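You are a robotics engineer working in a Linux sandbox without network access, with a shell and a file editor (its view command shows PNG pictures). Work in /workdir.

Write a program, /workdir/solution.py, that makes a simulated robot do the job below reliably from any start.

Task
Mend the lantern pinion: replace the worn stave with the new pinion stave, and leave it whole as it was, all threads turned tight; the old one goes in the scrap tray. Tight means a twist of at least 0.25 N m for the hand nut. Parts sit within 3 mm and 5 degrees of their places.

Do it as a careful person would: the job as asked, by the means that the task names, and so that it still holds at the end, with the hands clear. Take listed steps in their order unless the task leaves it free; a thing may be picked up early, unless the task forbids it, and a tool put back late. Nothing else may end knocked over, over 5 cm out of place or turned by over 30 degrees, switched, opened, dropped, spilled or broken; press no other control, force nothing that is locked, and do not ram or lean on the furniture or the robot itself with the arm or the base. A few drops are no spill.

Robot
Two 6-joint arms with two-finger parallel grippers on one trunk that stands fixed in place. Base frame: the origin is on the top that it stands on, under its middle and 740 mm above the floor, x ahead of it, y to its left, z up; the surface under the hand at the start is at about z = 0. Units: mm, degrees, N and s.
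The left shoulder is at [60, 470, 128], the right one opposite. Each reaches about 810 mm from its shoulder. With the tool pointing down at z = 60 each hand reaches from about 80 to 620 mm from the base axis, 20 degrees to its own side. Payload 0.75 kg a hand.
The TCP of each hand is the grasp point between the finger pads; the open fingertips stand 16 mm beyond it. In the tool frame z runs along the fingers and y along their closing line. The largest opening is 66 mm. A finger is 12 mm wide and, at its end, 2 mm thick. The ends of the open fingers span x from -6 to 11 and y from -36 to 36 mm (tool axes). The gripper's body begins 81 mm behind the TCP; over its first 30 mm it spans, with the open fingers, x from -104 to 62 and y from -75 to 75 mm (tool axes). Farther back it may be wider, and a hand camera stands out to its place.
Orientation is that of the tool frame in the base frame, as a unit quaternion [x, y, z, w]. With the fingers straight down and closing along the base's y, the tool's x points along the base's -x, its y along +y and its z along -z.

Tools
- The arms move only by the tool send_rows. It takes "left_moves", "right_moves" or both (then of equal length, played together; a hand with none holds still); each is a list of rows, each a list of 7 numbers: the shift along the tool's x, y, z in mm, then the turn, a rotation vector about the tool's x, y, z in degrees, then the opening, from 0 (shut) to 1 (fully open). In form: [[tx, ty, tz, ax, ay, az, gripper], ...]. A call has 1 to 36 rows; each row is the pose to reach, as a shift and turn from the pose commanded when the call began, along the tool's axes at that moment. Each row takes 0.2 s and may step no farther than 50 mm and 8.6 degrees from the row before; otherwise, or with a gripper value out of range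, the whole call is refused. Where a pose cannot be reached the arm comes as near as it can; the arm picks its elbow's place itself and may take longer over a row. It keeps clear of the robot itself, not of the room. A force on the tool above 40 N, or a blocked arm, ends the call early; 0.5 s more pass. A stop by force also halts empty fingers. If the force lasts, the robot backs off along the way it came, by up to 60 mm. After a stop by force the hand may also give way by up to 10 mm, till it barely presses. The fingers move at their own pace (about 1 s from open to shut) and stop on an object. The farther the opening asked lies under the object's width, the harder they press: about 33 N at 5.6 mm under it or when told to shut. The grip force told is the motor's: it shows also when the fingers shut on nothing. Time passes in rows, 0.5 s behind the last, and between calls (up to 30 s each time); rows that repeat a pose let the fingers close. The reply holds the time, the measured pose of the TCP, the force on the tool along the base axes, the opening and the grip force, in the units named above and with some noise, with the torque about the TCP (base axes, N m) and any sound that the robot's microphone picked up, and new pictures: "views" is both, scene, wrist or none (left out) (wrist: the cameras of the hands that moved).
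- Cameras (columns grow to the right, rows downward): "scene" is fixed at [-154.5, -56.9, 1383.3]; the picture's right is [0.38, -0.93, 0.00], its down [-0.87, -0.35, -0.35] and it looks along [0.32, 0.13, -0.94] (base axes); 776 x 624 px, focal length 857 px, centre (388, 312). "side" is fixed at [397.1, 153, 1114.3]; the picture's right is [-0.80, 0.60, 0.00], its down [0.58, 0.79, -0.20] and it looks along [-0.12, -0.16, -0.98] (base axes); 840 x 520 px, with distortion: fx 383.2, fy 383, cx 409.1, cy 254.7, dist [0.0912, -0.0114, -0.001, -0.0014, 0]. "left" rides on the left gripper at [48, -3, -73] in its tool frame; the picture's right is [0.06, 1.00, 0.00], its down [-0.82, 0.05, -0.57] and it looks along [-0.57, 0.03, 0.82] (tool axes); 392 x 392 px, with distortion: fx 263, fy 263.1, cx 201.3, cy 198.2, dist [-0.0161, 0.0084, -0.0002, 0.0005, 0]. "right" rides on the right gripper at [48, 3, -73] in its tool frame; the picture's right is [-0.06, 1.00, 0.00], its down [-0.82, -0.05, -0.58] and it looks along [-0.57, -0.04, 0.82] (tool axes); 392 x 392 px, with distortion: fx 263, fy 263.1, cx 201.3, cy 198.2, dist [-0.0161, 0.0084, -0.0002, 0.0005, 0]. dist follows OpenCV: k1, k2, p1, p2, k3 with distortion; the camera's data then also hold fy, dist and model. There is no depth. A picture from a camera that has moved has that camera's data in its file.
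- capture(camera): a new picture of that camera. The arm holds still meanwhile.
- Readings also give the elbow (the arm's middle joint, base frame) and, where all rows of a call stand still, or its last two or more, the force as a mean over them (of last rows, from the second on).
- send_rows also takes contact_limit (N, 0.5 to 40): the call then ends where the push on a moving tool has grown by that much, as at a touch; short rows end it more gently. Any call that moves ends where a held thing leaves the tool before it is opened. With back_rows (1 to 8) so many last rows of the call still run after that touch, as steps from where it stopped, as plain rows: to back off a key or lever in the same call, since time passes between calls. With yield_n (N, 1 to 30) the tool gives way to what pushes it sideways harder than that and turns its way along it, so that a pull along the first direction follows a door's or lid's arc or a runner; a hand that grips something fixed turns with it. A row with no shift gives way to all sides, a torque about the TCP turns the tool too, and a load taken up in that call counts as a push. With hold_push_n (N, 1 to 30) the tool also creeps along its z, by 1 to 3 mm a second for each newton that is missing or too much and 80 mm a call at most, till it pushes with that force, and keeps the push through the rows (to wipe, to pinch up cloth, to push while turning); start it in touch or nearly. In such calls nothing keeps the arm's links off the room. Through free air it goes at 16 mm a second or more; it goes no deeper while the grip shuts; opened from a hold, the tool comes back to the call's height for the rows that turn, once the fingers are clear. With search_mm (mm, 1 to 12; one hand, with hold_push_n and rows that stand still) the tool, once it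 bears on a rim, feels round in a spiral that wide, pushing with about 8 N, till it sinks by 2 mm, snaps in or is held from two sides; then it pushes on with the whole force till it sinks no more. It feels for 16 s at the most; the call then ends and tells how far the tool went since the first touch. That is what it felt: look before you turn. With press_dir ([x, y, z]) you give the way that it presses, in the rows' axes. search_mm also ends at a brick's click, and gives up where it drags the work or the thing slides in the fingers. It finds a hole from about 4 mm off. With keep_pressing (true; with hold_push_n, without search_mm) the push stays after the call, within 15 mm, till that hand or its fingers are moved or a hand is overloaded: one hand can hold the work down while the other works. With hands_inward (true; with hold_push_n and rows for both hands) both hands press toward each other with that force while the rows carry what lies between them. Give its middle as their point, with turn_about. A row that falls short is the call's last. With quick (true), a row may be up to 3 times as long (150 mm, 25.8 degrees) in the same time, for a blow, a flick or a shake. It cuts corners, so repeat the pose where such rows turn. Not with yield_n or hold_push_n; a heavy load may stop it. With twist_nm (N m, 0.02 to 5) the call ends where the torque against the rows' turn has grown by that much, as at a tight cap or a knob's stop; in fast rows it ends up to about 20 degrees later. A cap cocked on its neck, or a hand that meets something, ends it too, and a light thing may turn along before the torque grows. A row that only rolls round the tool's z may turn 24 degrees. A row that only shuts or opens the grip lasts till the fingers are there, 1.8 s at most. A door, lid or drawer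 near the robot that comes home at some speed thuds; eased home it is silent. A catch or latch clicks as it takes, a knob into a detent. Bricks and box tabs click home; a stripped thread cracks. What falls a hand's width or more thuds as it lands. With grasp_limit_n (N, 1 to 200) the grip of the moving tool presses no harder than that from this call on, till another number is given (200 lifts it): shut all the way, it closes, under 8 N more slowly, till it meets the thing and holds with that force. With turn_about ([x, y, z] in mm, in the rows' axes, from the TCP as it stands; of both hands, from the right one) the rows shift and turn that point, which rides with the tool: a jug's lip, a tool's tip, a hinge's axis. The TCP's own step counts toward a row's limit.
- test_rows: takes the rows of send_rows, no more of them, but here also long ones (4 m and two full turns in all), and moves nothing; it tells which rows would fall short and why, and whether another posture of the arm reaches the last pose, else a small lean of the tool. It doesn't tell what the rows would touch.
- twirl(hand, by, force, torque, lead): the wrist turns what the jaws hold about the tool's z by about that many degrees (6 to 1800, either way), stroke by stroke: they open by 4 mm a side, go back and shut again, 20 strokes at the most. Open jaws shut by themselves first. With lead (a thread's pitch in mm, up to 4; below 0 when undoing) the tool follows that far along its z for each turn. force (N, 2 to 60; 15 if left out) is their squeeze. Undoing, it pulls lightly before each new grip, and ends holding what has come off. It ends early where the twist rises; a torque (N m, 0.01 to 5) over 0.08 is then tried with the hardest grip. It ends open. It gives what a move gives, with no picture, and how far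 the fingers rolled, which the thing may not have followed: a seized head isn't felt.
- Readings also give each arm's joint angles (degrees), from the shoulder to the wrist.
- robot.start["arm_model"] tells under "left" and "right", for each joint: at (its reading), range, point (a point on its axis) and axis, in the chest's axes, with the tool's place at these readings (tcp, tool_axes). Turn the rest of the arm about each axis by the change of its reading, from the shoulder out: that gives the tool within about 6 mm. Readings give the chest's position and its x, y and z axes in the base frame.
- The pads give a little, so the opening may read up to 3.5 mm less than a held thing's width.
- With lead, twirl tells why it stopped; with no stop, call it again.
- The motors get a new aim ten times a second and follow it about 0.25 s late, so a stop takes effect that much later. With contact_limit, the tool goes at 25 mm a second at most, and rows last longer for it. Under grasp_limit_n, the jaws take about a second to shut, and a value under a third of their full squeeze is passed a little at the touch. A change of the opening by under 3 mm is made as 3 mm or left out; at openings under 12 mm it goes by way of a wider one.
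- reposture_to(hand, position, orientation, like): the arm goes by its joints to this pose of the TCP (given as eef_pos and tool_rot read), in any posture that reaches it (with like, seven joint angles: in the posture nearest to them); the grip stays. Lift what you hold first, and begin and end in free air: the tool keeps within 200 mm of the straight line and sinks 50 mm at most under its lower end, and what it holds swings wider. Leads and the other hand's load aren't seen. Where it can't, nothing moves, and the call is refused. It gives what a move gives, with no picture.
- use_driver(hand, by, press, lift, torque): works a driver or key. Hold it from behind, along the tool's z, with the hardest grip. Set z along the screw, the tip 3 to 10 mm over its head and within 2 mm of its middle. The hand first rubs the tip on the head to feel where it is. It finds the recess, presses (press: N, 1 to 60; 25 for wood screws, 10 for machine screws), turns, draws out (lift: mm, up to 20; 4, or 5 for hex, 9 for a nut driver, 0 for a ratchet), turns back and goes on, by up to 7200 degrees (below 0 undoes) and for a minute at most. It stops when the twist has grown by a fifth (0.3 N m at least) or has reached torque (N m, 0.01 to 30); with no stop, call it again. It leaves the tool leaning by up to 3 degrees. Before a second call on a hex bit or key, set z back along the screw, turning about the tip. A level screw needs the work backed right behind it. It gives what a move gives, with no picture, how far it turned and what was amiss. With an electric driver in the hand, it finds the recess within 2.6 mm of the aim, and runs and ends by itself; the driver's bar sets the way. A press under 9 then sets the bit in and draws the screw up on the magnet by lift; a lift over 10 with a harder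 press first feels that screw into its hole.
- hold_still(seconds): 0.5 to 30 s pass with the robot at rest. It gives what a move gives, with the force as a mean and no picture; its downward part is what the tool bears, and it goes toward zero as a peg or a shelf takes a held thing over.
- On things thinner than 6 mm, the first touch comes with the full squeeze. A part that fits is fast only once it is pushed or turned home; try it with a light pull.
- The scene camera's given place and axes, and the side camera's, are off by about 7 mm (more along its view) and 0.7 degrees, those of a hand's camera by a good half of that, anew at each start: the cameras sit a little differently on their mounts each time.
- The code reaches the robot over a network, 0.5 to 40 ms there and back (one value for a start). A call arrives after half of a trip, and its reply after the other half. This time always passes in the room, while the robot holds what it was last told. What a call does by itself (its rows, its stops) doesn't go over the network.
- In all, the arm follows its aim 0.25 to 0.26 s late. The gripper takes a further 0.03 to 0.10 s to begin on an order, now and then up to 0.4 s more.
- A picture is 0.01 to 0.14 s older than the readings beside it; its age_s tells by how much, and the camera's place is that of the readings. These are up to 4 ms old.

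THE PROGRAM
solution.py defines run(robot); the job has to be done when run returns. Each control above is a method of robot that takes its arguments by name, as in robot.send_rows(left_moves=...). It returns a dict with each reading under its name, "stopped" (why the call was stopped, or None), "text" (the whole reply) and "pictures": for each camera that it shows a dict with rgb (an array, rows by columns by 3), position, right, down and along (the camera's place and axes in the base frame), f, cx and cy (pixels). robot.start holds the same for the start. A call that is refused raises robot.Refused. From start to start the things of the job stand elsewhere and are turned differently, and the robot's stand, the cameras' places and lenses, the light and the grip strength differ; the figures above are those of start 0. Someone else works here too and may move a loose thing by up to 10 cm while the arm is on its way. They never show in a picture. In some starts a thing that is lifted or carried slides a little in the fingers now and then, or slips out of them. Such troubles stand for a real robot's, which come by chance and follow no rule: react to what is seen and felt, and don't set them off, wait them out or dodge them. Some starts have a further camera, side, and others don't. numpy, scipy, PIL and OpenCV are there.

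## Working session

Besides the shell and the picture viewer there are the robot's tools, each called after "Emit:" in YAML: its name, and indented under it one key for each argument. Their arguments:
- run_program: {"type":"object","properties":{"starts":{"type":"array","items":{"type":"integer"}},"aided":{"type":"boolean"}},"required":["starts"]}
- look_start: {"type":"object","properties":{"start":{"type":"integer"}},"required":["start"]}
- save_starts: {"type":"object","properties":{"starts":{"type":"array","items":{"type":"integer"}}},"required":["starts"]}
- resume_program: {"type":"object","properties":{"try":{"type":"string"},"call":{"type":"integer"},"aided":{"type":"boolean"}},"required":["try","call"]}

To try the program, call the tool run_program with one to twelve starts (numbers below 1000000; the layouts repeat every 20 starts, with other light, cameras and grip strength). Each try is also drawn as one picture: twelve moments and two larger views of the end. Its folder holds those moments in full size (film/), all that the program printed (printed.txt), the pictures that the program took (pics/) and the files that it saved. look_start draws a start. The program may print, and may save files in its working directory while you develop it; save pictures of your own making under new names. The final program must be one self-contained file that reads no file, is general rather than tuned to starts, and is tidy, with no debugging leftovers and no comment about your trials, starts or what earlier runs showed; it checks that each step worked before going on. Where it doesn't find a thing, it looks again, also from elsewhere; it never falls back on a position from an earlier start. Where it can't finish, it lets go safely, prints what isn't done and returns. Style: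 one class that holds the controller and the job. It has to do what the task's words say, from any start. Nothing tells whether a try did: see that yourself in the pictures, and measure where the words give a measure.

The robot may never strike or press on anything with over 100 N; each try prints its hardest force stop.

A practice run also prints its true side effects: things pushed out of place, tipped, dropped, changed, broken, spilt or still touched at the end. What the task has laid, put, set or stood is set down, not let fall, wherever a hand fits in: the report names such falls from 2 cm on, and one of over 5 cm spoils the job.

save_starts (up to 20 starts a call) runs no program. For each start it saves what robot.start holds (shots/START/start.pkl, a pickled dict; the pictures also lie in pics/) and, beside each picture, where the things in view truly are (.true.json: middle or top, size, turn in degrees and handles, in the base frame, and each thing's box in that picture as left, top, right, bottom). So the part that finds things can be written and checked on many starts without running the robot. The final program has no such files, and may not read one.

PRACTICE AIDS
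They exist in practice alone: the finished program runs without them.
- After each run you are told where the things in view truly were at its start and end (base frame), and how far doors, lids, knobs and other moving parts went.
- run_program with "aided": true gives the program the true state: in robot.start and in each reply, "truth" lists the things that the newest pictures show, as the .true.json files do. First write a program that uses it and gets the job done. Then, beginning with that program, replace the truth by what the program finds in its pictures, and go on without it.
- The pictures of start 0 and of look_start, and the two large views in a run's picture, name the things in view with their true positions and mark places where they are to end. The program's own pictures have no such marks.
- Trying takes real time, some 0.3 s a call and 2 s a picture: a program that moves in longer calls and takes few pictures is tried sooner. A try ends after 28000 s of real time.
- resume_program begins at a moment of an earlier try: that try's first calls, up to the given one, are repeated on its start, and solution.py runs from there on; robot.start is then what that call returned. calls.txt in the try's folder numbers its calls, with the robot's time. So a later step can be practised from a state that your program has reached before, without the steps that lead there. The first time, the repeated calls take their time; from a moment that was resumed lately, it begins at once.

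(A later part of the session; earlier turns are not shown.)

```bash
cd /workdir && cat src/a_geo.py src/b_vis.py src/c_parts.py src/d_arm.py
```

```text
from types import SimpleNamespace as Record

import cv2
import numpy as np
from scipy.sparse.csgraph import dijkstra
from scipy.spatial.transform import Rotation

cv2.setNumThreads(1)

UP = np.array([0.0, 0.0, 1.0])
NONE = np.zeros(3)
Trouble = RuntimeError


# ---------------------------------------------------------------- poses (4 x 4, mm)

def unit(v):
    v = np.asarray(v, float)
    return v / (np.linalg.norm(v, axis=-1, keepdims=True) + 1e-12)


def skew(v):
    return np.array([[0, -v[2], v[1]], [v[2], 0, -v[0]], [-v[1], v[0], 0.0]])


def turn(rotvec):
    return cv2.Rodrigues(np.asarray(rotvec, float))[0]


def rotvec(R):
    return Rotation.from_matrix(R).as_rotvec()


def pose(p=NONE, R=None):
    T = np.eye(4)
    T[:3, 3] = p
    if R is not None:
        T[:3, :3] = R
    return T


def upright(x, y, z, yaw=0.0):
    return pose([x, y, z], turn(UP * yaw))


def inv(T):
    return pose(-T[:3, :3].T @ T[:3, 3], T[:3, :3].T)


def apply(T, points):
    return np.asarray(points, float) @ T[:3, :3].T + T[:3, 3]


def step(d):
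    """The pose for a shift and a rotation vector."""
    return pose(d[:3], turn(d[3:]))


def gap(A, B):
    """Shift and rotation vector that lead from A to B, in A's axes."""
    D = inv(A) @ B
    return np.r_[D[:3, 3], rotvec(D[:3, :3])]


def adjoint(T):
    R = T[:3, :3]
    return np.block([[R, skew(T[:3, 3]) @ R], [np.zeros((3, 3)), R]])


def yaw_of(T):
    return np.arctan2(T[1, 0], T[0, 0])


def tilt_of(T):
    """Degrees between a pose's z and the vertical."""
    return np.degrees(np.arccos(min(1.0, abs(T[2, 2]))))


def wrap(angle, period=2 * np.pi):
    return (angle + period / 2) % period - period / 2


def spread(mm, degrees):
    """Standard deviations of a pose as a 6 x 6 factor; each argument is one number or three."""
    return np.diag(np.r_[np.ones(3) * mm, np.radians(np.ones(3) * degrees)])
# ---------------------------------------------------------------- shapes

# How the colour changes across an edge, from outside to inside.
DARK = np.array([-0.6, -0.4, 0.0])
LIGHT = -DARK
WARM = np.array([1.0, -0.6, -0.4])
RED = np.array([1.0, -1.0, 0.0])
ANY = NONE


def edge(points, tangents, key, radius=0.0, front=NONE, back=NONE, tag=0):
    """Rows of edge points: place, tangent (the inside lies to its left), radius of rounding, colour
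    key, a face that must be turned to the camera, one that must be turned away, and a tag."""
    rows = np.zeros((len(points), 17))
    rows[:, 0:3], rows[:, 3:6], rows[:, 6] = points, unit(tangents), radius
    rows[:, 7:10], rows[:, 10:13], rows[:, 13:16], rows[:, 16] = key, front, back, tag
    return rows


def line(a, b, n, key, **more):
    a, b = np.asarray(a, float), np.asarray(b, float)
    return edge(a + np.outer((np.arange(n) + 0.5) / n, b - a), b - a, key, **more)


def spokes(n, start=0.5):
    a = (np.arange(n) + start) * 2 * np.pi / n
    return np.c_[np.cos(a), np.sin(a), np.zeros(n)]


def ring(centre, r, n, key, side=0, face=UP, **more):
    """A level circle; side 1 keeps the half whose wall is seen and -1 the other half."""
    out = spokes(n)
    return edge(np.asarray(centre) + r * out, np.cross(face, out), key, front=face, back=-side * out, **more)


def foot(centre, r, n, key, face=UP, **more):
    """The far end of a round wall, where the wall is seen."""
    out = spokes(n)
    return edge(np.asarray(centre) + r * out, np.cross(face, out), key, front=out, back=-face, **more)


def sides(z0, z1, r, n, key, **more):
    """The outline of an upright cylinder."""
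    return np.vstack([line(UP * z0, UP * z1, n, key, radius=r, **more), line(UP * z1, UP * z0, n, key, radius=r, **more)])


def corner(points, along, lower, upper, key, tag=0):
    """The edge between two faces with these normals: an outline where only one is seen, else a crease."""
    return np.vstack([edge(points, along, key, front=upper, back=lower, tag=tag), edge(points, -along, key, front=lower, back=upper, tag=tag + 1),
                      edge(points, along, ANY, front=upper, back=-lower, tag=tag + 2)])


def lathe(profile, n, key, tag=0):
    """The circular edges at the inner points of a profile, which lists radius and height from the foot up."""
    out, profile = spokes(n), np.array(profile, float)
    normals = [out * rise - UP * spread for spread, rise in unit(np.diff(profile, axis=0))]
    return np.vstack([corner(r * out + UP * z, np.cross(UP, out), normals[k], normals[k + 1], key, tag + 3 * k)
                      for k, (r, z) in enumerate(profile[1:-1])])


def block(x, y, hx, hy, z0, z1, pitch, key, radius=0.0, crease=None, feet=True, tag=0):
    """The outline of a box with rounded edges, and the creases of its top."""
    corners = np.array([[1, -1], [1, 1], [-1, 1], [-1, -1], [1, -1]]) * [hx - radius, hy - radius] + [x, y]
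    top, low, rows = UP * (z1 - radius), UP * (z0 + radius), []
    for a, b in zip(corners, corners[1:]):
        along = unit(np.r_[b - a, 0])
        out = np.cross(along, UP)
        a, b = np.r_[a, 0] + 2 * along, np.r_[b, 0] - 2 * along
        n = max(2, round(np.linalg.norm(b - a) / pitch))
        rows.append(line(a + top, b + top, n, key, radius=radius, front=UP, back=out, tag=tag))
        if feet:
            rows.append(line(a + low, b + low, n, key, radius=radius, front=out, tag=tag + 1))
        if crease is not None:
            rows.append(line(a + top, b + top, n, crease, front=UP, back=-out, tag=tag + 2))
    return np.vstack(rows)


def cylinder(z0, z1, r):
    return np.eye(4), z0, z1, r, None


def box(x, y, z0, z1, hx, hy):
    return pose([x, y, 0]), z0, z1, hx, hy


def shape(edges=(), solids=()):
    return Record(edges=np.vstack([np.zeros((0, 17)), *edges]), solids=list(solids))


def placed(thing, T, edges=True):
    """The shape as it stands at T; without its edges it only hides other things."""
    rows = thing.edges.copy() if edges else thing.edges[:0].copy()
    rows[:, 0:3] = apply(T, rows[:, 0:3])
    for k in (3, 10, 13):
        rows[:, k:k + 3] = rows[:, k:k + 3] @ T[:3, :3].T
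    return shape([rows], [(T @ solid[0], *solid[1:]) for solid in thing.solids])


def joined(things):
    return shape([thing.edges for thing in things], [solid for thing in things for solid in thing.solids])


def outline(thing, eye):
    """The edge points as they lie for a camera at eye, and which of them face it."""
    e = thing.edges
    d = e[:, 0:3] - eye
    across = d - np.sum(d * e[:, 3:6], 1, keepdims=True) * e[:, 3:6]
    s = np.minimum(e[:, 6:7] / np.linalg.norm(across, axis=1, keepdims=True), 1)
    points = e[:, 0:3] + e[:, 6:7] * (unit(np.cross(d, e[:, 3:6])) * np.sqrt(1 - s * s) - s * unit(across))
    return points, (np.sum(d * e[:, 10:13], 1) <= 0) & (np.sum(d * e[:, 13:16], 1) >= 0)


def hidden(solids, eye, points, grow):
    """Which points lie behind the solids, grown by so much, for a camera at eye."""
    behind = np.zeros(len(points), bool)
    for T, z0, z1, a, b in solids:
        o, d = (eye - T[:3, 3]) @ T[:3, :3], (points - eye) @ T[:3, :3]
        d = np.where(np.abs(d) < 1e-9, 1e-9, d)
        ends = (np.array([z0 - grow, z1 + grow]) - o[2]) / d[:, 2:3]
        first, last = np.maximum(ends.min(1), 0), np.minimum(ends.max(1), 1)
        if b is None:
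            A, B = np.sum(d[:, :2] ** 2, 1), d[:, :2] @ o[:2]
            root = np.sqrt(np.maximum(B * B - A * (o[:2] @ o[:2] - (a + grow) ** 2), 0))
            first, last = np.maximum(first, (-B - root) / A), np.minimum(last, (-B + root) / A)
        else:
            for k, half in enumerate((a + grow, b + grow)):
                ends = (np.array([-half, half]) - o[k]) / d[:, k:k + 1]
                first, last = np.maximum(first, ends.min(1)), np.minimum(last, ends.max(1))
        behind |= first < last
    return behind


def distances(solid, points):
    T, z0, z1, a, b = solid
    p = (points - T[:3, 3]) @ T[:3, :3]
    level = np.hypot(p[:, :1], p[:, 1:2]) - a if b is None else np.abs(p[:, :2]) - [a, b]
    d = np.hstack([level, np.maximum(z0 - p[:, 2:], p[:, 2:] - z1)])
    return np.linalg.norm(np.maximum(d, 0), axis=1) + np.minimum(d.max(1), 0)


def clearance(solids, points, most=40.0):
    """The least distance of the points from the solids, up to most; below 0 if one lies inside."""
    for solid in solids:
        if distances(solid, points[::23]).min() < most + 60:
            most = min(most, distances(solid, points).min())
    return most


def girth(thing):
    return max(solid[3] for solid in thing.solids)


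def skin(thing):
    """Points all over a round shape."""
    return np.vstack([apply(T, r * spokes(6 + int(r) // 2) + UP * z)
                      for T, z0, z1, r, _ in thing.solids for z in np.linspace(z0, z1, 2 + int(z1 - z0) // 12)])


# ---------------------------------------------------------------- pictures

def picture(data):
    rgb = np.asarray(data["rgb"])
    axes = np.array([data["right"], data["down"], data["along"]], float).T
    return Record(rgb=rgb, image=cv2.GaussianBlur(rgb.astype(np.float32), (0, 0), 0.7),
                  size=np.array(rgb.shape[1::-1]), f=np.array([data["f"], data.get("fy", data["f"])], float),
                  centre=np.array([data["cx"], data["cy"]], float) - 0.5,
                  dist=np.array(data.get("dist", np.zeros(5)), float),
                  eye=pose(data["position"], Rotation.from_matrix(axes).as_matrix()),
                  blind=np.zeros(rgb.shape[:2], np.uint8), solids=[], slopes={})


def project(pic, points):
    """Pixels of points that are given in the camera's frame."""
    xy = points[..., :2] / np.maximum(points[..., 2:], 1.0)
    k1, k2, p1, p2, k3 = pic.dist
    x, y = xy[..., 0], xy[..., 1]
    r2 = np.minimum(x * x + y * y, 3.0)
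    g = 1 + r2 * (k1 + r2 * (k2 + r2 * k3))
    bent = np.stack([x * g + 2 * p1 * x * y + p2 * (r2 + 2 * x * x),
                     y * g + p1 * (r2 + 2 * y * y) + 2 * p2 * x * y], -1)
    return bent * pic.f + pic.centre


def spot(pic, pixels, z):
    """Where the rays through these pixels come down to the height z."""
    K = np.array([[pic.f[0], 0, pic.centre[0]], [0, pic.f[1], pic.centre[1]], [0, 0, 1]])
    xy = cv2.undistortPoints(np.asarray(pixels, float).reshape(-1, 1, 2), K, pic.dist).reshape(-1, 2)
    rays = np.c_[xy, np.ones(len(xy))] @ pic.eye[:3, :3].T
    return pic.eye[:3, 3] + rays * (z - pic.eye[2, 3]) / np.minimum(rays[:, 2:], -1e-3)


def shows(pic, pixels, margin=3):
    at = np.round(pixels).astype(int)
    inside = ((at >= margin) & (at < pic.size - margin)).all(-1)
    at = np.clip(at, 0, pic.size - 1)
    return inside & (pic.blind[at[..., 1], at[..., 0]] == 0)


def sample(pic, pixels):
    pixels = np.asarray(pixels, np.float32)
    out = cv2.remap(pic.image, pixels.reshape(len(pixels), -1, 2), None, cv2.INTER_LINEAR,
                    borderMode=cv2.BORDER_REPLICATE)
    return out.reshape(pixels.shape[:-1] + (3,))


def lay(pic, thing, T, others=(), clip=True):
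    """The edge points in sight of a shape at T: their numbers, places in the shape, pixels and outward
    normals. others are solids, in the same frame as T, that may stand in the way."""
    view = inv(pic.eye) @ T
    eye = inv(view)[:3, 3]
    points, ok = outline(thing, eye)
    ahead = apply(view, points)
    pixels = project(pic, ahead)
    ok &= ahead[:, 2] > 15
    if clip:
        ok &= shows(pic, pixels)
    index = np.flatnonzero(ok)
    index = index[~hidden(thing.solids, eye, points[index], -0.8)]
    index = index[~hidden([*others, *pic.solids], pic.eye[:3, 3], apply(T, points[index]), -0.4)]
    along = unit(project(pic, ahead[index] + 0.1 * thing.edges[index, 3:6] @ view[:3, :3].T) - pixels[index])
    return index, points[index], pixels[index], np.c_[-along[:, 1], along[:, 0]]


def crossings(pic, pixels, normals, keys, reach):
    """Up to three edges along each normal: how far out they lie and how strong they are."""
    offsets = np.arange(-reach - 1.5, reach + 1.51, 0.5)
    along = np.c_[normals[:, 1], -normals[:, 0]]
    grid = pixels[:, None] + offsets[None, :, None] * normals[:, None]
    colour = sum(sample(pic, grid + s * along[:, None]) for s in (-1, 0, 1)) / 3
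    change = (colour[:, :-4] - colour[:, 4:]) / 2
    keyed = np.einsum("nkc,nc->nk", change, keys)
    slope = np.where(keys.any(1)[:, None], keyed, np.linalg.norm(change, axis=2) / 1.7)
    left, mid, right = slope[:, :-2], slope[:, 1:-1], slope[:, 2:]
    level = 0.03 * colour[:, 3:-3].max(2) + 1.0
    strength = np.where((mid > left) & (mid >= right), mid / level, 0)
    place = offsets[3:-3] + 0.25 * (left - right) / np.minimum(left - 2 * mid + right, -1e-6)
    best = np.argsort(-strength, 1)[:, :3]
    return np.take_along_axis(place, best, 1), np.take_along_axis(strength, best, 1)


def matches(pic, thing, T, others, reach):
    """A shape's edge points in a picture, each with the picture's edges near it."""
    index, points, pixels, normals = lay(pic, thing, T, others)
    if len(index) < 4:
        return None
    places, strengths = crossings(pic, pixels, normals, thing.edges[index, 7:10], reach)
    return Record(pic=pic, index=index, points=points, pixels=pixels, normals=normals, places=places,
                  trust=np.where(strengths > 0.6, strengths / (strengths + 1.5), 0))


def misfit(match, T, width):
    """How many pixels each point lies from its likeliest edge, its weight, and how it moves with the pose."""
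    view = inv(match.pic.eye) @ T
    ahead = apply(view, match.points)
    miss = match.places - np.sum((project(match.pic, ahead) - match.pixels) * match.normals, 1)[:, None]
    weight = match.trust / (1 + (miss / width) ** 2) ** 2
    pick = np.arange(len(miss)), weight.argmax(1)
    n = match.normals * match.pic.f / ahead[:, 2:]
    push = np.c_[n, -np.sum(n * ahead[:, :2], 1) / ahead[:, 2]] @ view[:3, :3]
    match.pic.last = (match.index, match.points, miss[pick], weight[pick])  # DEV
    return miss[pick], weight[pick], np.c_[push, np.cross(match.points, push)]


def fit(pics, thing, T, doubt, others=(), reaches=(5, 3, 2), start=None):
    """Moves a shape from T (or from start, near it) onto the pictures' edges, within the doubt, a 6 x k
    factor in its own axes. Tells its pose, what the edges say of that pose, and how many agree."""
    moved = np.zeros(doubt.shape[1]) if start is None else start
    here = T @ step(doubt @ moved)
    for reach in reaches:
        found = [match for match in (matches(pic, thing, here, others, reach) for pic in pics) if match]
        if not found:
            return Record(T=T, info=np.zeros((6, 6)), pull=np.zeros(6), seen=0, good=0, share=0.0, moved=0 * moved, start=T)
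        for width in (0.8 * reach, 0.5 * reach, 0.4 * reach):
            miss, weight, J = map(np.concatenate, zip(*[misfit(match, here, width) for match in found]))
            weight = weight / (0.35 * reach) ** 2
            info, pull = J.T @ (J * weight[:, None]), J.T @ (miss * weight)
            change = np.linalg.solve(doubt.T @ info @ doubt + np.eye(len(moved)), doubt.T @ pull - moved)
< truncated lines 363-595 >
...3, 2.5, 14.6], [15.4, 17.6, -20], 20)):
            a, b = (np.array([a, b]) + [0, width / 2, 0]) * [1, side, 1]
            rows.append(line(b, a, n, DARK) if side > 0 else line(a, b, n, DARK))
    return shape(rows)


def hand_points(width):
    """Points all over the gripper at this opening, in the tool's frame."""
    points = []
    for back in (0, 4, 8, 13, 18, 24, 30, 38, 46, 54, 62, 70, 78, 86):
        xs = np.linspace(-2 - 0.37 * back, 8 + 0.24 * back, 3 + back // 12)
        ys = width / 2 + np.linspace(0.05 * back, 2.5 + 0.44 * back, 2 + back // 20)
        points += [[x, side * y, 16 - back] for x in xs for y in ys for side in (1, -1)]
    for low, high in (([-104, -75, -111], [62, 75, -81]), ([36, -24, -110], [84, 24, -62]), ([-45, -45, -230], [45, 45, -111])):
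        grid = np.stack(np.meshgrid(*[np.linspace(a, b, 2 + (b - a) // 14) for a, b in zip(low, high)]), -1).reshape(-1, 3)
        points += list(grid[((grid == low) | (grid == high)).any(1)])
    return np.array(points, float)


def hand_shape(width):
    """The gripper as solids, in the tool's frame."""
    solids = [box(-21, 0, -111, -81, 83, 75), box(60, 0, -110, -62, 24, 24), box(0, 0, -230, -111, 45, 45)]
    for near, far in ((0, 8), (8, 18), (18, 32), (32, 52), (52, 75), (75, 97)):
        solids += [box(3 - 0.065 * far, side * (width / 2 + 1.25 + 0.22 * far), 16 - far, 16 - near, 5 + 0.305 * far, 1.25 + 0.22 * far)
                   for side in (1, -1)]
    return shape([], solids)


# For each kind of part: its shape and height; the heights of its foot in the pinion and where it first
# meets the pinion; the height over its foot at which it is gripped, its width in the fingers and how wide
# they open for it; after how many degrees it looks the same (0 if round); and the hand's turns against it
# at which the grip is square.
KINDS = {
    "cap": Record(shape=CAP, height=20, seat=196, mouth=SHAFT_TOP, grip=11, width=20.5, opening=44, period=0,
                  squares=np.arange(22.5, 360, 45)),
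    "nut": Record(shape=NUT, height=18, seat=176, mouth=SHAFT_TOP, grip=11, width=34, opening=56, period=60,
                  squares=np.arange(0, 360, 60)),
    "washer": Record(shape=WASHER, height=8, seat=168, mouth=SHAFT_TOP, grip=8.5, width=40, opening=64, period=0,
                     squares=np.arange(22.5, 360, 45)),
    "disc": Record(shape=DISC, height=34, seat=134, mouth=SHAFT_TOP, grip=26, width=34.6, opening=58, period=60,
                   squares=np.arange(22.5, 360, 45)),
    "stave": Record(shape=STAVE, height=86, seat=61, mouth=74, grip=66, width=16, opening=29, period=0,
                    squares=np.arange(0, 360, 10)),
    "tray": Record(shape=TRAY, height=32, period=180),
}


STACK = ("cap", "nut", "washer", "disc")
PINION = joined([STAND, *[placed(KINDS[kind].shape, pose(UP * KINDS[kind].seat), kind != "nut") for kind in STACK],
                 *[placed(STAVE, pose(socket)) for socket in SOCKETS]])
# What of the pinion looks the same however it is turned.
ROUND = shape([ring(UP * 149.5, 57.8, 40, LIGHT, side=1), ring(UP * 150, 57.9, 40, WARM, side=-1), foot(UP * 135, 57.8, 32, DARK),
               ring(UP * 176, 22, 20, ANY), placed(CAP, pose(UP * KINDS["cap"].seat)).edges[::2]])


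def find_pinion(pic, doubt):
    """Where the whole pinion stands on its board, by a picture whose camera is off by the doubt (a factor
    in its own axes): the pose and its level variance, or None."""
    whole = joined([PINION, BOARD])
    places = poses_of(np.arange(120, 640, 5), around(540, 5), 0, 0, 0, 0)
    places = places[shows(pic, project(pic, apply(inv(pic.eye), places[:, :3, 3] + UP * 150)), 10)]
    if not len(places):
        return None
    places = peaks(scores(pic, ROUND, places, 2.0), places, 6, 25.0)
    poses = products(places, poses_of(around(4, 4), around(4, 4), 0, 0, 0, np.arange(0, 360, 4)))
    best = None
    for T in peaks(scores(pic, whole, poses, 2.5, 200), poses, 8, 5.0):
        loose = np.c_[spread(50, 10)[:, [0, 1, 5]], adjoint(inv(T) @ pic.eye) @ doubt]
        found = fit([pic], whole, T, loose, reaches=(7, 5, 3, 2))
        if best is None or merit(found) > merit(best):
            best, place = found, T @ step(loose[:, :3] @ found.moved[:3])
            variance = 2500 * np.trace(np.linalg.inv(loose.T @ found.info @ loose + np.eye(9))[:2, :2])
    pic.about = best  # DEV
    return (place, variance) if best.good > 150 and best.share > 0.45 else None


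def new_part(name, kind, T, mounted=False, landmark=False):
    return Record(name=name, kind=kind, T=T, mounted=mounted, landmark=landmark, in_hand=None, last=None,
                  warm=kind not in ("washer", "tray"), **vars(KINDS[kind]))


def rests(part):
    """For each way in which a part can lie on a level surface, its poses about a point in all turns that differ."""
    flat = poses_of(0, 0, 0, 0, 0, np.arange(0, part.period or 1, 6 if part.period > 90 else 12))
    on_side = pose([-part.height / 2, 0, girth(part.shape)], turn([0, np.pi / 2, 0]))
    if part.kind == "stave":
        return [poses_of(0, 0, 0, 0, 0, np.arange(0, 180, 6)) @ on_side]
    if part.kind in ("cap", "nut"):
        return [flat, flat @ overturned(part), poses_of(0, 0, 0, 0, 0, np.arange(0, 360, 15)) @ on_side]
    return [flat]


def overturned(part):
    return pose(UP * part.height, turn([np.pi, 0, 0]))


def extent(part, T):
    """The heights of the lowest and the highest point of a part at T."""
    heights = apply(T, skin(part.shape))[:, 2]
    return heights.min(), heights.max()


def middle_of(part, T):
    return apply(T, UP * part.height / 2)
# ---------------------------------------------------------------- an arm's geometry

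JOINTS = [0, 1, 3, 4, 5, 6]
FULL_OPENING = 66.0
PAD = np.array([3.0, 0.0, 10.0])
# What is unknown of an arm: joint offsets, joint sag, place of its foot, seat of its camera.
ARM_DOUBT = np.r_[np.radians([2, 1.2, 1.2, 3.5, 3.5, 3.5] + [0.5] * 6), 15, 15, 3, [4.5] * 3, np.radians([0.4] * 3)]
ARM_REST = np.r_[0.4, 0.4, 0.5, np.radians([0.1] * 3)]
SIGHT_FLOOR = np.r_[0.15, 0.15, 0.2, np.radians([0.08] * 3)]


def reading(reply, hand):
    return pose(reply[hand + "_eef_pos"], Rotation.from_quat(reply[hand + "_tool_rot"]).as_matrix())


def new_arm(start, hand):
    told = start["arm_model"][hand]
    chest = pose(start["chest position"], Rotation.from_matrix(np.array(start["chest axes"]).T).as_matrix())
    mount = inv(reading(start, hand)) @ picture(start["pictures"][hand]).eye
    return Record(hand=hand, at=np.radians(told["at"])[JOINTS], range=np.radians(told["range"])[JOINTS],
                  points=apply(chest, np.array(told["point"])[JOINTS]),
                  axes=unit(np.array(told["axis"])[JOINTS]) @ chest[:3, :3].T,
                  tool=chest @ pose(told["tcp"], Rotation.from_matrix(np.array(told["tool_axes"]).T).as_matrix()),
                  mount=mount, errors=np.zeros(len(ARM_DOUBT)), errors_cov=np.diag(ARM_DOUBT ** 2),
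                  sights=[], finger_sights=[], weights=np.zeros((0, 6)), held=None,
                  command=reading(start, hand), opening=FULL_OPENING)


def chain(arm, q):
    """The tool's pose at joint angles q, and the joints' points and axes."""
    T, points, axes = np.eye(4), np.zeros((6, 3)), np.zeros((6, 3))
    for j in range(6):
        points[j], axes[j] = apply(T, arm.points[j]), T[:3, :3] @ arm.axes[j]
        R = turn(arm.axes[j] * (q[j] - arm.at[j]))
        T = T @ pose(arm.points[j] - R @ arm.points[j], R)
    return T @ arm.tool, points, axes


def jacobian(T, points, axes):
    """Shift and turn of the tool, in its own axes, for a turn of each joint."""
    return np.vstack([(np.cross(axes, T[:3, 3] - points) @ T[:3, :3]).T, (axes @ T[:3, :3]).T])


def model(arm, q):
    """The tool's pose at the read angles q with the errors known so far, and how it changes with them."""
    T, points, axes = chain(arm, q)
    ends = np.vstack([points, T[:3, 3]])
    weight = np.array([axes[j] @ np.cross(UP, ends[j + 1:].mean(0) - points[j]) for j in range(6)]) / 300
    T, points, axes = chain(arm, q + arm.errors[:6] + arm.errors[6:12] * weight)
    J = jacobian(T, points, axes)
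    T[:3, 3] += arm.errors[12:15]
    return T, np.c_[J, J * weight, np.vstack([T[:3, :3].T, np.zeros((3, 3))]), np.zeros((6, 6))]


def camera_seat(arm):
    return arm.mount @ step(arm.errors[15:])


def likeness(arm, q, when=-1):
    """How near the posture q, at the time of the sight number when, is to each sight: 0 to 1."""
    apart = (np.array([sight.q for sight in arm.sights]).reshape(-1, 6) - q) / np.radians([20, 20, 35, 25, 35, 70])
    d = np.sqrt(3) * np.linalg.norm(apart, axis=1)
    order = np.arange(len(d))
    return (1 + d) * np.exp(-d) * (0.6 + 0.4 * 0.6 ** np.abs(order - order[when:][:1]))


def true_pose(arm, q):
    return model(arm, q)[0] @ step(likeness(arm, q) @ arm.weights)


def camera_doubt(arm, q):
    """A 6 x 6 factor of what is unknown of the camera's pose at q, in the tool's axes."""
    J = model(arm, q)[1]
    J[:, 15:] = adjoint(camera_seat(arm))
    return np.linalg.cholesky(J @ arm.errors_cov @ J.T + np.diag((1.5 * ARM_REST) ** 2))


def calibrate(arm):
    """Finds the arm's errors from all sights; what is left over is kept for postures near each sight."""
    n = len(arm.sights)
    near = np.array([likeness(arm, sight.q, k) for k, sight in enumerate(arm.sights)]).reshape(n, n)
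    for _ in range(3 if n < 4 else 1):
        seat = camera_seat(arm)
        across = adjoint(seat)
        info, pull = np.diag(ARM_DOUBT ** -2.0), -arm.errors / ARM_DOUBT ** 2
        for sight in arm.finger_sights:
            sure = np.linalg.inv(sight.cov)
            info[15:, 15:] += across.T @ sure @ across
            pull[15:] += across.T @ sure @ gap(np.eye(4), sight.eye @ inv(seat))
        J, miss = np.zeros((6 * n, len(ARM_DOUBT))), np.zeros(6 * n)
        noise = np.kron(near, np.diag(ARM_REST ** 2))
        for k, sight in enumerate(arm.sights):
            rows = slice(6 * k, 6 * k + 6)
            T, J[rows] = model(arm, sight.q)
            J[rows, 15:], miss[rows] = across, gap(T, sight.eye @ inv(seat))
            noise[rows, rows] += sight.cov
        solved = np.linalg.solve(noise, np.c_[J, miss]) if n else np.zeros((0, len(ARM_DOUBT) + 1))
        arm.errors_cov = np.linalg.inv(info + J.T @ solved[:, :-1])
        change = arm.errors_cov @ (pull + J.T @ solved[:, -1])
        arm.errors = arm.errors + change
        arm.weights = (solved[:, -1] - solved[:, :-1] @ change).reshape(n, 6) * ARM_REST ** 2


def sight_of(found, T, tool, eye, q):
    """What a fit of a shape that truly stands at T tells of the camera's pose; tool and eye are as they
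    were taken to be."""
    into = adjoint(inv(found.T) @ tool)
    loose = np.diag(np.r_[[20.0] * 3, np.radians([8.0] * 3)] ** -2)
    cov = np.linalg.inv(into.T @ found.info @ into + loose)
    rest = tool @ step(-cov @ into.T @ found.pull) @ inv(tool)
    return Record(q=q, eye=T @ inv(found.T) @ rest @ eye, cov=2 * cov + np.diag(SIGHT_FLOOR ** 2))


def angles_for(arm, goal, q, truly=True):
    """Joint angles near q that bring the tool to goal (truly, or as read), or None if there are none."""
    q = np.array(q)
    weigh = np.r_[1, 1, 1, 200, 200, 200]
    for _ in range(40):
        if truly:
            T, J = model(arm, q)
            T, J = T @ step(likeness(arm, q) @ arm.weights), J[:, :6]
        else:
            T, points, axes = chain(arm, q)
            J = jacobian(T, points, axes)
        miss, J = gap(T, goal) * weigh, J * weigh[:, None]
        if np.abs(miss).max() < 0.02:
            return q
        change = np.linalg.solve(J.T @ J + 25 * np.eye(6), J.T @ miss)
        q = np.clip(q + change * min(1, 0.5 / np.abs(change).max()), *arm.range.T)
    return None


def read_angles(arm, reply):
    """The joint angles of a reply, sharpened by its pose of the tool."""
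    q = np.radians(reply[arm.hand + "_joint angles"])[JOINTS]
    T, points, axes = chain(arm, q)
    weigh = np.r_[[1 / 0.1] * 3, [1 / 0.001] * 3]
    J = jacobian(T, points, axes) * weigh[:, None]
    return q + np.linalg.solve(J.T @ J + np.eye(6) / np.radians(0.06) ** 2, J.T @ (gap(T, reading(reply, arm.hand)) * weigh))


def blind_fingers(pic, tool, width):
    """Marks what the fingers hide of a hand's picture."""
    view = inv(pic.eye) @ tool
    finger = [[-2.4, -0.6, 16.8], [8.8, -0.6, 16.8], [8.8, 2.6, 16.8], [21, 29, -43], [21, 5, -43], [-31, 7, -62], [-31, 40, -62]]
    slide = [[20, 14, -27], [20, 70, -27], [26, 70, -40], [26, 14, -40], [-31, 70, -62], [-31, 14, -62]]
    for side in (1, -1):
        for corners in (finger, slide):
            pixels = project(pic, apply(view, (np.array(corners) + [0, width / 2, 0]) * [1, side, 1]))
            cv2.fillConvexPoly(pic.blind, cv2.convexHull(np.round(pixels).astype(np.int32)), 1)


def tool_at(point, yaw, lean=0.0):
    """The tool with the middle of its pads at a point, its camera looking toward yaw, its tip leaning that way."""
    return pose(point, turn(UP * yaw) @ turn([0, np.pi - lean, 0])) @ pose(-PAD)


def heading(arm, point):
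    return np.arctan2(point[1] - arm.points[0, 1], point[0] - arm.points[0, 0])


def raised(T, by):
    return pose(UP * by) @ T


def posture(arm, goal):
    """The plain posture, elbow up, for a true pose of the tool, or None if it is out of reach."""
    T, points, axes = chain(arm, np.zeros(6))
    upper, fore = points[2] - points[1], np.linalg.norm(points[4] - points[2])
    wrist = apply(goal, -UP * np.linalg.norm(T[:3, 3] - points[4])) - points[1]
    a, slant = np.linalg.norm(upper), np.arctan2(upper[0], upper[2])
    cosine = (wrist @ wrist - a * a - fore * fore) / (2 * a * fore)
    if cosine > 1.05:
        return None
    bend = np.arccos(np.clip(cosine, -0.99, 0.99))
    reach = np.arctan2(np.hypot(*wrist[:2]), wrist[2]) - np.arctan2(fore * np.sin(bend), a + fore * np.cos(bend))
    q = np.r_[np.arctan2(wrist[1], wrist[0]) * np.sign(axes[0, 2]), reach - slant, bend + slant, 0, 0, 0]
    rest = chain(arm, q)[0][:3, :3].T @ goal[:3, :3]
    q[3:] = np.arctan2(rest[1, 2], rest[0, 2]), np.arccos(np.clip(rest[2, 2], -1, 1)), np.arctan2(rest[2, 1], -rest[2, 0])
    q[[3, 5]] *= np.sign(axes[[3, 5], 2])
    return angles_for(arm, goal, np.clip(q, *arm.range.T))


def ease(arm, goal):
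    """How many degrees the joints keep from their limits at a pose, the elbow from being straight."""
    q = posture(arm, goal)
    if q is None:
        return -1.0
    return np.degrees(min((q - arm.range[:, 0]).min(), (arm.range[:, 1] - q).min(), q[2] - np.radians(14), q[4] - np.radians(15)))


def perch(arm, yaw):
    """A high pose near the arm's own foot."""
    return tool_at(arm.points[0] * [1, 1, 0] + [290 * np.cos(yaw), 290 * np.sin(yaw), 320], yaw, np.radians(10))


def facing(tool):
    """The yaw that tool_at was given."""
    return np.arctan2(-tool[0, 1], tool[1, 1])


def lean_of(tool):
    return np.degrees(np.arctan2(-tool[2, 0], -tool[2, 2]))
```

```bash
cd /workdir && sed -n 275,418p src/b_vis.py; sed -n 1,100p src/c_parts.py
```

```text
            weight = weight / (0.35 * reach) ** 2
            info, pull = J.T @ (J * weight[:, None]), J.T @ (miss * weight)
            change = np.linalg.solve(doubt.T @ info @ doubt + np.eye(len(moved)), doubt.T @ pull - moved)
            moved = moved + change
            here = T @ step(doubt @ moved)
            pull = pull - info @ doubt @ change
    good = (np.abs(miss) < 1.0) & (weight > 0)
    return Record(T=here, info=info, pull=pull, seen=len(good), good=int(good.sum()), share=good.mean(), moved=moved,
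                  start=T, matches=found, agree=good)


def agreement(pic, pixels, normals, keys, blur):
    """For edge points (one row for each trial), how well each lies on an edge of its kind: 0 to 1."""
    if blur not in pic.slopes:
        soft = cv2.GaussianBlur(pic.image, (0, 0), blur)
        level = (0.03 * soft.max(2, keepdims=True) + 1.0) / (0.6 + 0.5 * blur)
        pic.slopes[blur] = np.concatenate([cv2.Sobel(soft, -1, 1, 0, ksize=1) / 2 / level,
                                           cv2.Sobel(soft, -1, 0, 1, ksize=1) / 2 / level], 2)
    at = np.clip(np.round(pixels).astype(int), 0, pic.size - 1)
    g = pic.slopes[blur][at[..., 1], at[..., 0]]
    nx, ny = normals[..., 0:1].astype(np.float32), normals[..., 1:2].astype(np.float32)
    across, along = -(g[..., :3] * nx + g[..., 3:] * ny), g[..., :3] * ny - g[..., 3:] * nx
    keyed, keys = keys.any(1), keys.astype(np.float32)
    a = np.where(keyed, np.sum(across * keys, -1), np.linalg.norm(across, axis=-1) / 1.7)
    b = np.where(keyed, np.abs(np.sum(along * keys, -1)), np.linalg.norm(along, axis=-1) / 1.7)
    a = np.maximum(a - b, 0)
    return a / (a + 1.5) * shows(pic, pixels)


def settle(pic, points, pixels, T, doubt):
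    """How far along the doubt a shape has to go from T to bring these points to these pixels."""
    view, moved = inv(pic.eye) @ T, np.zeros(doubt.shape[1])
    for _ in range(3):
        here = project(pic, apply(view @ step(doubt @ moved), points))
        J = np.stack([(project(pic, apply(view @ step(doubt @ (moved + 0.01 * e)), points)) - here).ravel() * 100
                      for e in np.eye(len(moved))], 1)
        weight = 2.0 / len(points)
        moved += np.linalg.solve(weight * J.T @ J + np.eye(len(moved)), weight * J.T @ (pixels - here).ravel() - moved)
    return moved


def search(pic, thing, T, doubt, reach, others=(), keep=4, rolls=(0,), scales=(1,)):
    """Like fit, but first tries the shape up to reach pixels away from where T puts it."""
    index, points, pixels, normals = lay(pic, thing, T, others, clip=False)
    near = (np.abs(pixels - pic.centre) < pic.centre + reach).all(1)
    chosen = np.flatnonzero(near)[::max(1, int(near.sum()) // 160)]
    if len(chosen) < 6:
        return fit([pic], thing, T, doubt, others)
    points, pixels, normals = points[chosen], pixels[chosen], normals[chosen]
    keys, middle = thing.edges[index[chosen], 7:10], pixels.mean(0)
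    span = np.arange(-reach, reach + 1, 3.0)
    shifts = np.stack(np.meshgrid(span, span), -1).reshape(-1, 1, 2)
    trials = []
    for roll in rolls:
        R = turn(UP * np.radians(roll))[:2, :2]
        for scale in scales:
            moved = (pixels - middle) @ R.T * scale + middle + shifts
            score = agreement(pic, moved, normals @ R.T, keys, 1.8).sum(1)
            grid = score.reshape(len(span), -1).astype(np.float32)
            peaks = np.flatnonzero(grid >= cv2.dilate(grid, np.ones((3, 3))))
            trials += [(score[k], moved[k]) for k in peaks[np.argsort(-score[peaks])[:keep]]]
    trials.sort(key=lambda trial: -trial[0])
    fits = [fit([pic], thing, T, doubt, others, start=settle(pic, points, goal, T, doubt)) for _, goal in trials[:keep]]
    return max(fits + [fit([pic], thing, T, doubt, others)], key=lambda found: found.good)


def scores(pic, thing, poses, blur=1.8, most=90):
    """How well the picture's edges bear out a shape at each of many poses."""
    e = thing.edges[::max(1, len(thing.edges) // most)]
    total = []
    for views in np.array_split(inv(pic.eye) @ poses, 1 + len(poses) // 1500):
        R = views[:, :3, :3].transpose(0, 2, 1).astype(np.float32)
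        d, along, front, back = (e[:, k:k + 3].astype(np.float32) @ R for k in (0, 3, 10, 13))
        d += views[:, None, :3, 3]
        facing = (np.sum(d * front, 2) <= 0) & (np.sum(d * back, 2) >= 0) & (d[..., 2] > 15)
        if e[:, 6].any():
            d += e[:, 6:7] * unit(np.cross(d, along))
        pixels = project(pic, d)
        ahead = unit(project(pic, d + 0.1 * along) - pixels)
        agree = agreement(pic, pixels, ahead[..., ::-1] * [-1, 1], e[:, 7:10], blur)
        total.append(np.sum((agree - 0.12 * shows(pic, pixels)) * facing, 1))
    return np.concatenate(total)


def peaks(score, poses, keep, apart):
    """The best of the poses, no two of them nearer to each other than apart."""
    marks, score, best = poses[:, :3, 3:] + poses[:, :3, :3] * 25, score.copy(), []
    while len(best) < keep and np.isfinite(score.max()):
        best.append(score.argmax())
        score[np.abs(marks - marks[best[-1]]).max((1, 2)) < apart] = -np.inf
    return poses[best]


def merit(found):
    return found.good - 0.5 * (found.seen - found.good)


def credit(found):
    """How far a fit to one picture is to be believed when the thing might be anywhere: 0 to 1. Edges of
    all slants have to agree, and points that crowd together count as one."""
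    if not found.seen:
        return 0.0
    pixels, normals = found.matches[0].pixels, found.matches[0].normals
    weight = 1 / np.sum(np.linalg.norm(pixels - pixels[:, None], axis=2) < 2, 1)
    slant = (np.arctan2(normals[:, 1], normals[:, 0]) % np.pi * 4 / np.pi).astype(int)
    seen, good = np.bincount(slant, weight), np.bincount(slant, weight * found.agree)
    return good.sum() / (seen.sum() + 4) * min(1.0, 0.4 + np.min((good + 1) / (seen + 1)))


def hunt(pics, thing, poses, doubt, others=(), keep=5, apart=2.0, blur=1.8, rank=merit):
    """Fits a shape from the most promising of many poses; tells the best fit."""
    score = sum(scores(pic, thing, poses, blur) for pic in pics)
    return max((fit(pics, thing, T, doubt, others) for T in peaks(score, poses, keep, apart)), key=rank)


def warmth(pic, thing, poses):
    """How much redder than blue the picture is inside a round shape, at each of many poses."""
    _, z0, z1, r, _ = max(thing.solids, key=lambda solid: solid[3] * (solid[2] - solid[1]))
    points = np.vstack([0.6 * r * spokes(5) + UP * (z0 + z1) / 2, np.outer([0.8 * z0 + 0.2 * z1, 0.2 * z0 + 0.8 * z1], UP)])
    views = inv(pic.eye) @ poses
    at = np.clip(project(pic, points @ views[:, :3, :3].transpose(0, 2, 1) + views[:, None, :3, 3]), 0, pic.size - 1).astype(int)
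    colour = pic.image[at[..., 1], at[..., 0]] + 10
    return np.median(np.log(colour[..., 0] / colour[..., 2]), 1)


def poses_of(*spans):
    """Poses for all combinations of shifts along x, y, z and turns about them, in degrees."""
    rows = lattice(*spans)
    poses = np.tile(np.eye(4), (len(rows), 1, 1))
    poses[:, :3, 3], poses[:, :3, :3] = rows[:, :3], Rotation.from_rotvec(rows[:, 3:], degrees=True).as_matrix()
    return poses


def products(A, B):
    return (A[:, None] @ B[None]).reshape(-1, 4, 4)


def lattice(*spans):
    """All combinations of the values in the spans, one in each row."""
    return np.stack(np.meshgrid(*[np.atleast_1d(np.asarray(span, float)) for span in spans]), -1).reshape(-1, len(spans))


def around(reach, pitch):
    return np.arange(-(reach // pitch), reach // pitch + 1) * pitch
# ---------------------------------------------------------------- the things (each about its own foot)

BOARD_TOP = 12.0
SHAFT_TOP = 206.0
TENON_TOP = 147.0
THREAD_TOP = 187.0
PITCH = 1.75
TRAY_FLOOR = 4.0
SOCKETS = 41.0 * spokes(6) + UP * 61.0
HOLDER_HOLES = np.array([[10.0, -205.1, BOARD_TOP], [10.0, -255.1, BOARD_TOP]]
                        + [[100.0, -280.4 + 50.1 * k, BOARD_TOP] for k in range(-2, 3)])


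def lobes(low, high, tag=0):
    """The edges of the hand nut's six lobes."""
    out = spokes(60)
    wave = np.cos(6 * np.arctan2(out[:, 1], out[:, 0]))
    points = out * (17.9 + 1.7 * wave + 0.3 * wave ** 2)[:, None]
    along = unit(np.roll(points, -1, 0) - np.roll(points, 1, 0))
    wall = np.cross(along, UP)
    rows = [corner(points + UP * low, along, -UP, wall, ANY, tag), corner(points + UP * high, along, wall, UP, ANY, tag + 3)]
    for tip in spokes(6, 0):
        for sense in (1, -1):
            past = 0.7 * sense * np.cross(UP, tip)
            ends = 16 * tip + np.outer([low + 1, high - 1][::sense], UP)
            rows.append(line(*ends, 3, ANY, radius=3.9, front=tip - past, back=tip + past, tag=tag + 6))
    return np.vstack(rows)


def stave_shape(waist, key):
    heights = np.linspace(16, 70, 16)
    radii = np.interp(np.abs(heights - 43), [0, 19], [waist, 8.45])
    return shape(
        [*[sides(z - 2, z + 2, r, 1, key) for z, r in zip(heights, radii)], sides(3, 12, 6, 3, key), sides(74, 83, 6, 3, key),
         foot(UP * 13, 8.45, 14, key), ring(UP * 73, 8.45, 14, key, side=-1), ring(UP * 73, 8.45, 14, ANY, side=1),
         ring(UP * 86, 4, 10, key, side=-1), foot(UP * 86, 4, 10, key, face=-UP), foot(NONE, 4, 10, key)],
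        [cylinder(2, 84, min(waist, 6)), cylinder(13, 73, waist), cylinder(13, 25, 8.5), cylinder(61, 73, 8.5)])


STAND = shape(
    [block(0, 0, 75, 85, BOARD_TOP, 47.9, 6, WARM, radius=4.3, tag=1),
     *[ring([58.05 * a, 68.05 * b, 49.1], 5.6, 12, DARK, tag=4) for a in (-1, 1) for b in (-1, 1)],
     ring(UP * 72.5, 57.6, 64, LIGHT, side=1, tag=5), foot(UP * 61, 57.8, 64, DARK, tag=7),
     *[ring([x, y, 74], 6.15, 14, DARK, tag=6) for x, y, _ in SOCKETS],
     sides(80, 160, 8, 10, ANY, tag=51), sides(170, 203, 5.7, 8, ANY, tag=52)],
    [box(0, 0, BOARD_TOP, 47, 74.5, 84.5), cylinder(46, 60, 48), cylinder(60, 74, 57.5), cylinder(74, 165, 8),
     cylinder(165, SHAFT_TOP, 6)])
BOARD = shape(
    [block(10, -230.1, 16.9, 42.1, BOARD_TOP, 23.7, 8, WARM, crease=LIGHT, feet=False, tag=20),
     block(100, -280.4, 17.1, 117.2, BOARD_TOP, 23.7, 10, WARM, crease=LIGHT, feet=False, tag=24),
     *[ring([x, y, 23.7], 6.2, 10, DARK, tag=27) for x, y, _ in HOLDER_HOLES],
     block(54.3, 0, 174, 468, 0, BOARD_TOP, 20, -WARM, feet=False, tag=28)],
    [box(10, -230.1, BOARD_TOP, 23.7, 16.9, 42.1), box(100, -280.4, BOARD_TOP, 23.7, 17.1, 117.2)])
DISC = shape(
    [ring(UP * 15.3, 57.8, 80, LIGHT, side=1, tag=8), ring(UP * 16, 57.9, 80, WARM, side=-1, tag=9),
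     foot(UP * 1.2, 57.8, 48, DARK, tag=10), foot(UP * 14.6, 57.8, 48, DARK, face=-UP, tag=19),
     ring(UP * 1.2, 57.8, 48, LIGHT, side=1, face=-UP, tag=53),
     *[ring([x, y, 16], 6.15, 14, DARK, tag=11) for x, y, _ in SOCKETS],
     *[ring([x, y, 0], 6.15, 10, DARK, face=-UP, tag=42) for x, y, _ in SOCKETS],
     foot(UP * 16.1, 18.85, 32, DARK, tag=12), sides(18, 32, 18.85, 4, DARK, tag=13),
     ring(UP * 33.9, 18.85, 32, ANY, tag=17), ring(UP * 33.9, 8.4, 20, DARK, tag=18)],
    [cylinder(0, 16, 58), cylinder(16, 34, 19)])
WASHER = shape(
    [ring(UP * 8, 22, 48, ANY, tag=30), foot(NONE, 22, 40, ANY, tag=31), ring(UP * 8, 6.5, 16, ANY, tag=32),
     ring(NONE, 22, 48, ANY, face=-UP, tag=33), foot(UP * 8, 22, 40, ANY, face=-UP, tag=34), sides(1, 7, 22, 3, ANY, tag=35)],
    [cylinder(0, 8, 22)])
NUT = shape(
    [lobes(4.7, 17.7, tag=100), lathe([(0, 0), (12, 0), (20, 4.7)], 24, ANY, tag=110), sides(1, 4, 12, 2, ANY, tag=113),
     ring(UP * 17.6, 6.3, 16, ANY, tag=114), ring(NONE, 6.3, 16, DARK, face=-UP, tag=115)],
    [cylinder(0, 4.5, 12), cylinder(4.5, 18, 16.5)])
CAP = shape(
    [lathe([(0, 0), (11, 0), (11, 16), (7, 20), (0, 20)], 24, RED, tag=120), sides(1, 15, 11, 6, RED, tag=130),
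     ring(NONE, 6.6, 16, DARK, face=-UP, tag=131)],
    [cylinder(0, 16, 11), cylinder(16, 20, 7)])
STAVE, WORN_STAVE = stave_shape(8.45, ANY), stave_shape(5.0, DARK)
TRAY = shape(
    [*[line([a * 53.5, b * 66, 32], [a * 53.5, 0, 32], 10, ANY, tag=60) for a in (-1, 1) for b in (-1, 1)],
     *[line([a * 46, b * 73.5, 32], [0, b * 73.5, 32], 7, ANY, tag=60) for a in (-1, 1) for b in (-1, 1)],
     block(0, 0, 50.5, 70.5, 0, 5, 10, ANY, crease=ANY, feet=False, tag=61)],
    [*[box(a * 53.5, 0, 0, 31, 1.5, 75) for a in (-1, 1)], *[box(0, b * 73.5, 0, 31, 55, 1.5) for b in (-1, 1)],
     box(0, 0, 0, TRAY_FLOOR, 55, 75)])
# What the hands keep clear of besides: the table, the robot's mast, and whatever stands behind the board.
TABLE = [box(0, 0, -50, 4, 2000, 2000), cylinder(0, 95, 58), box(-90, 0, 0, 900, 118, 30)]
BEYOND = shape([], [box(492, 0, 0, 330, 200, 600)])


def fingers(width):
    """The fingers' edges as the hand's camera sees them, in the tool's frame."""
    rows = []
    for side in (1, -1):
        for a, b, n in (([-1.4, 0, 16], [7.4, 0, 16], 6), ([-18.4, 4.6, -30], [-2.3, 0.1, 14.6], 24),
                        ([8.3, 2.5, 14.6], [15.4, 17.6, -20], 20)):
            a, b = (np.array([a, b]) + [0, width / 2, 0]) * [1, side, 1]
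            rows.append(line(b, a, n, DARK) if side > 0 else line(a, b, n, DARK))
    return shape(rows)


def hand_points(width):
    """Points all over the gripper at this opening, in the tool's frame."""
    points = []
```

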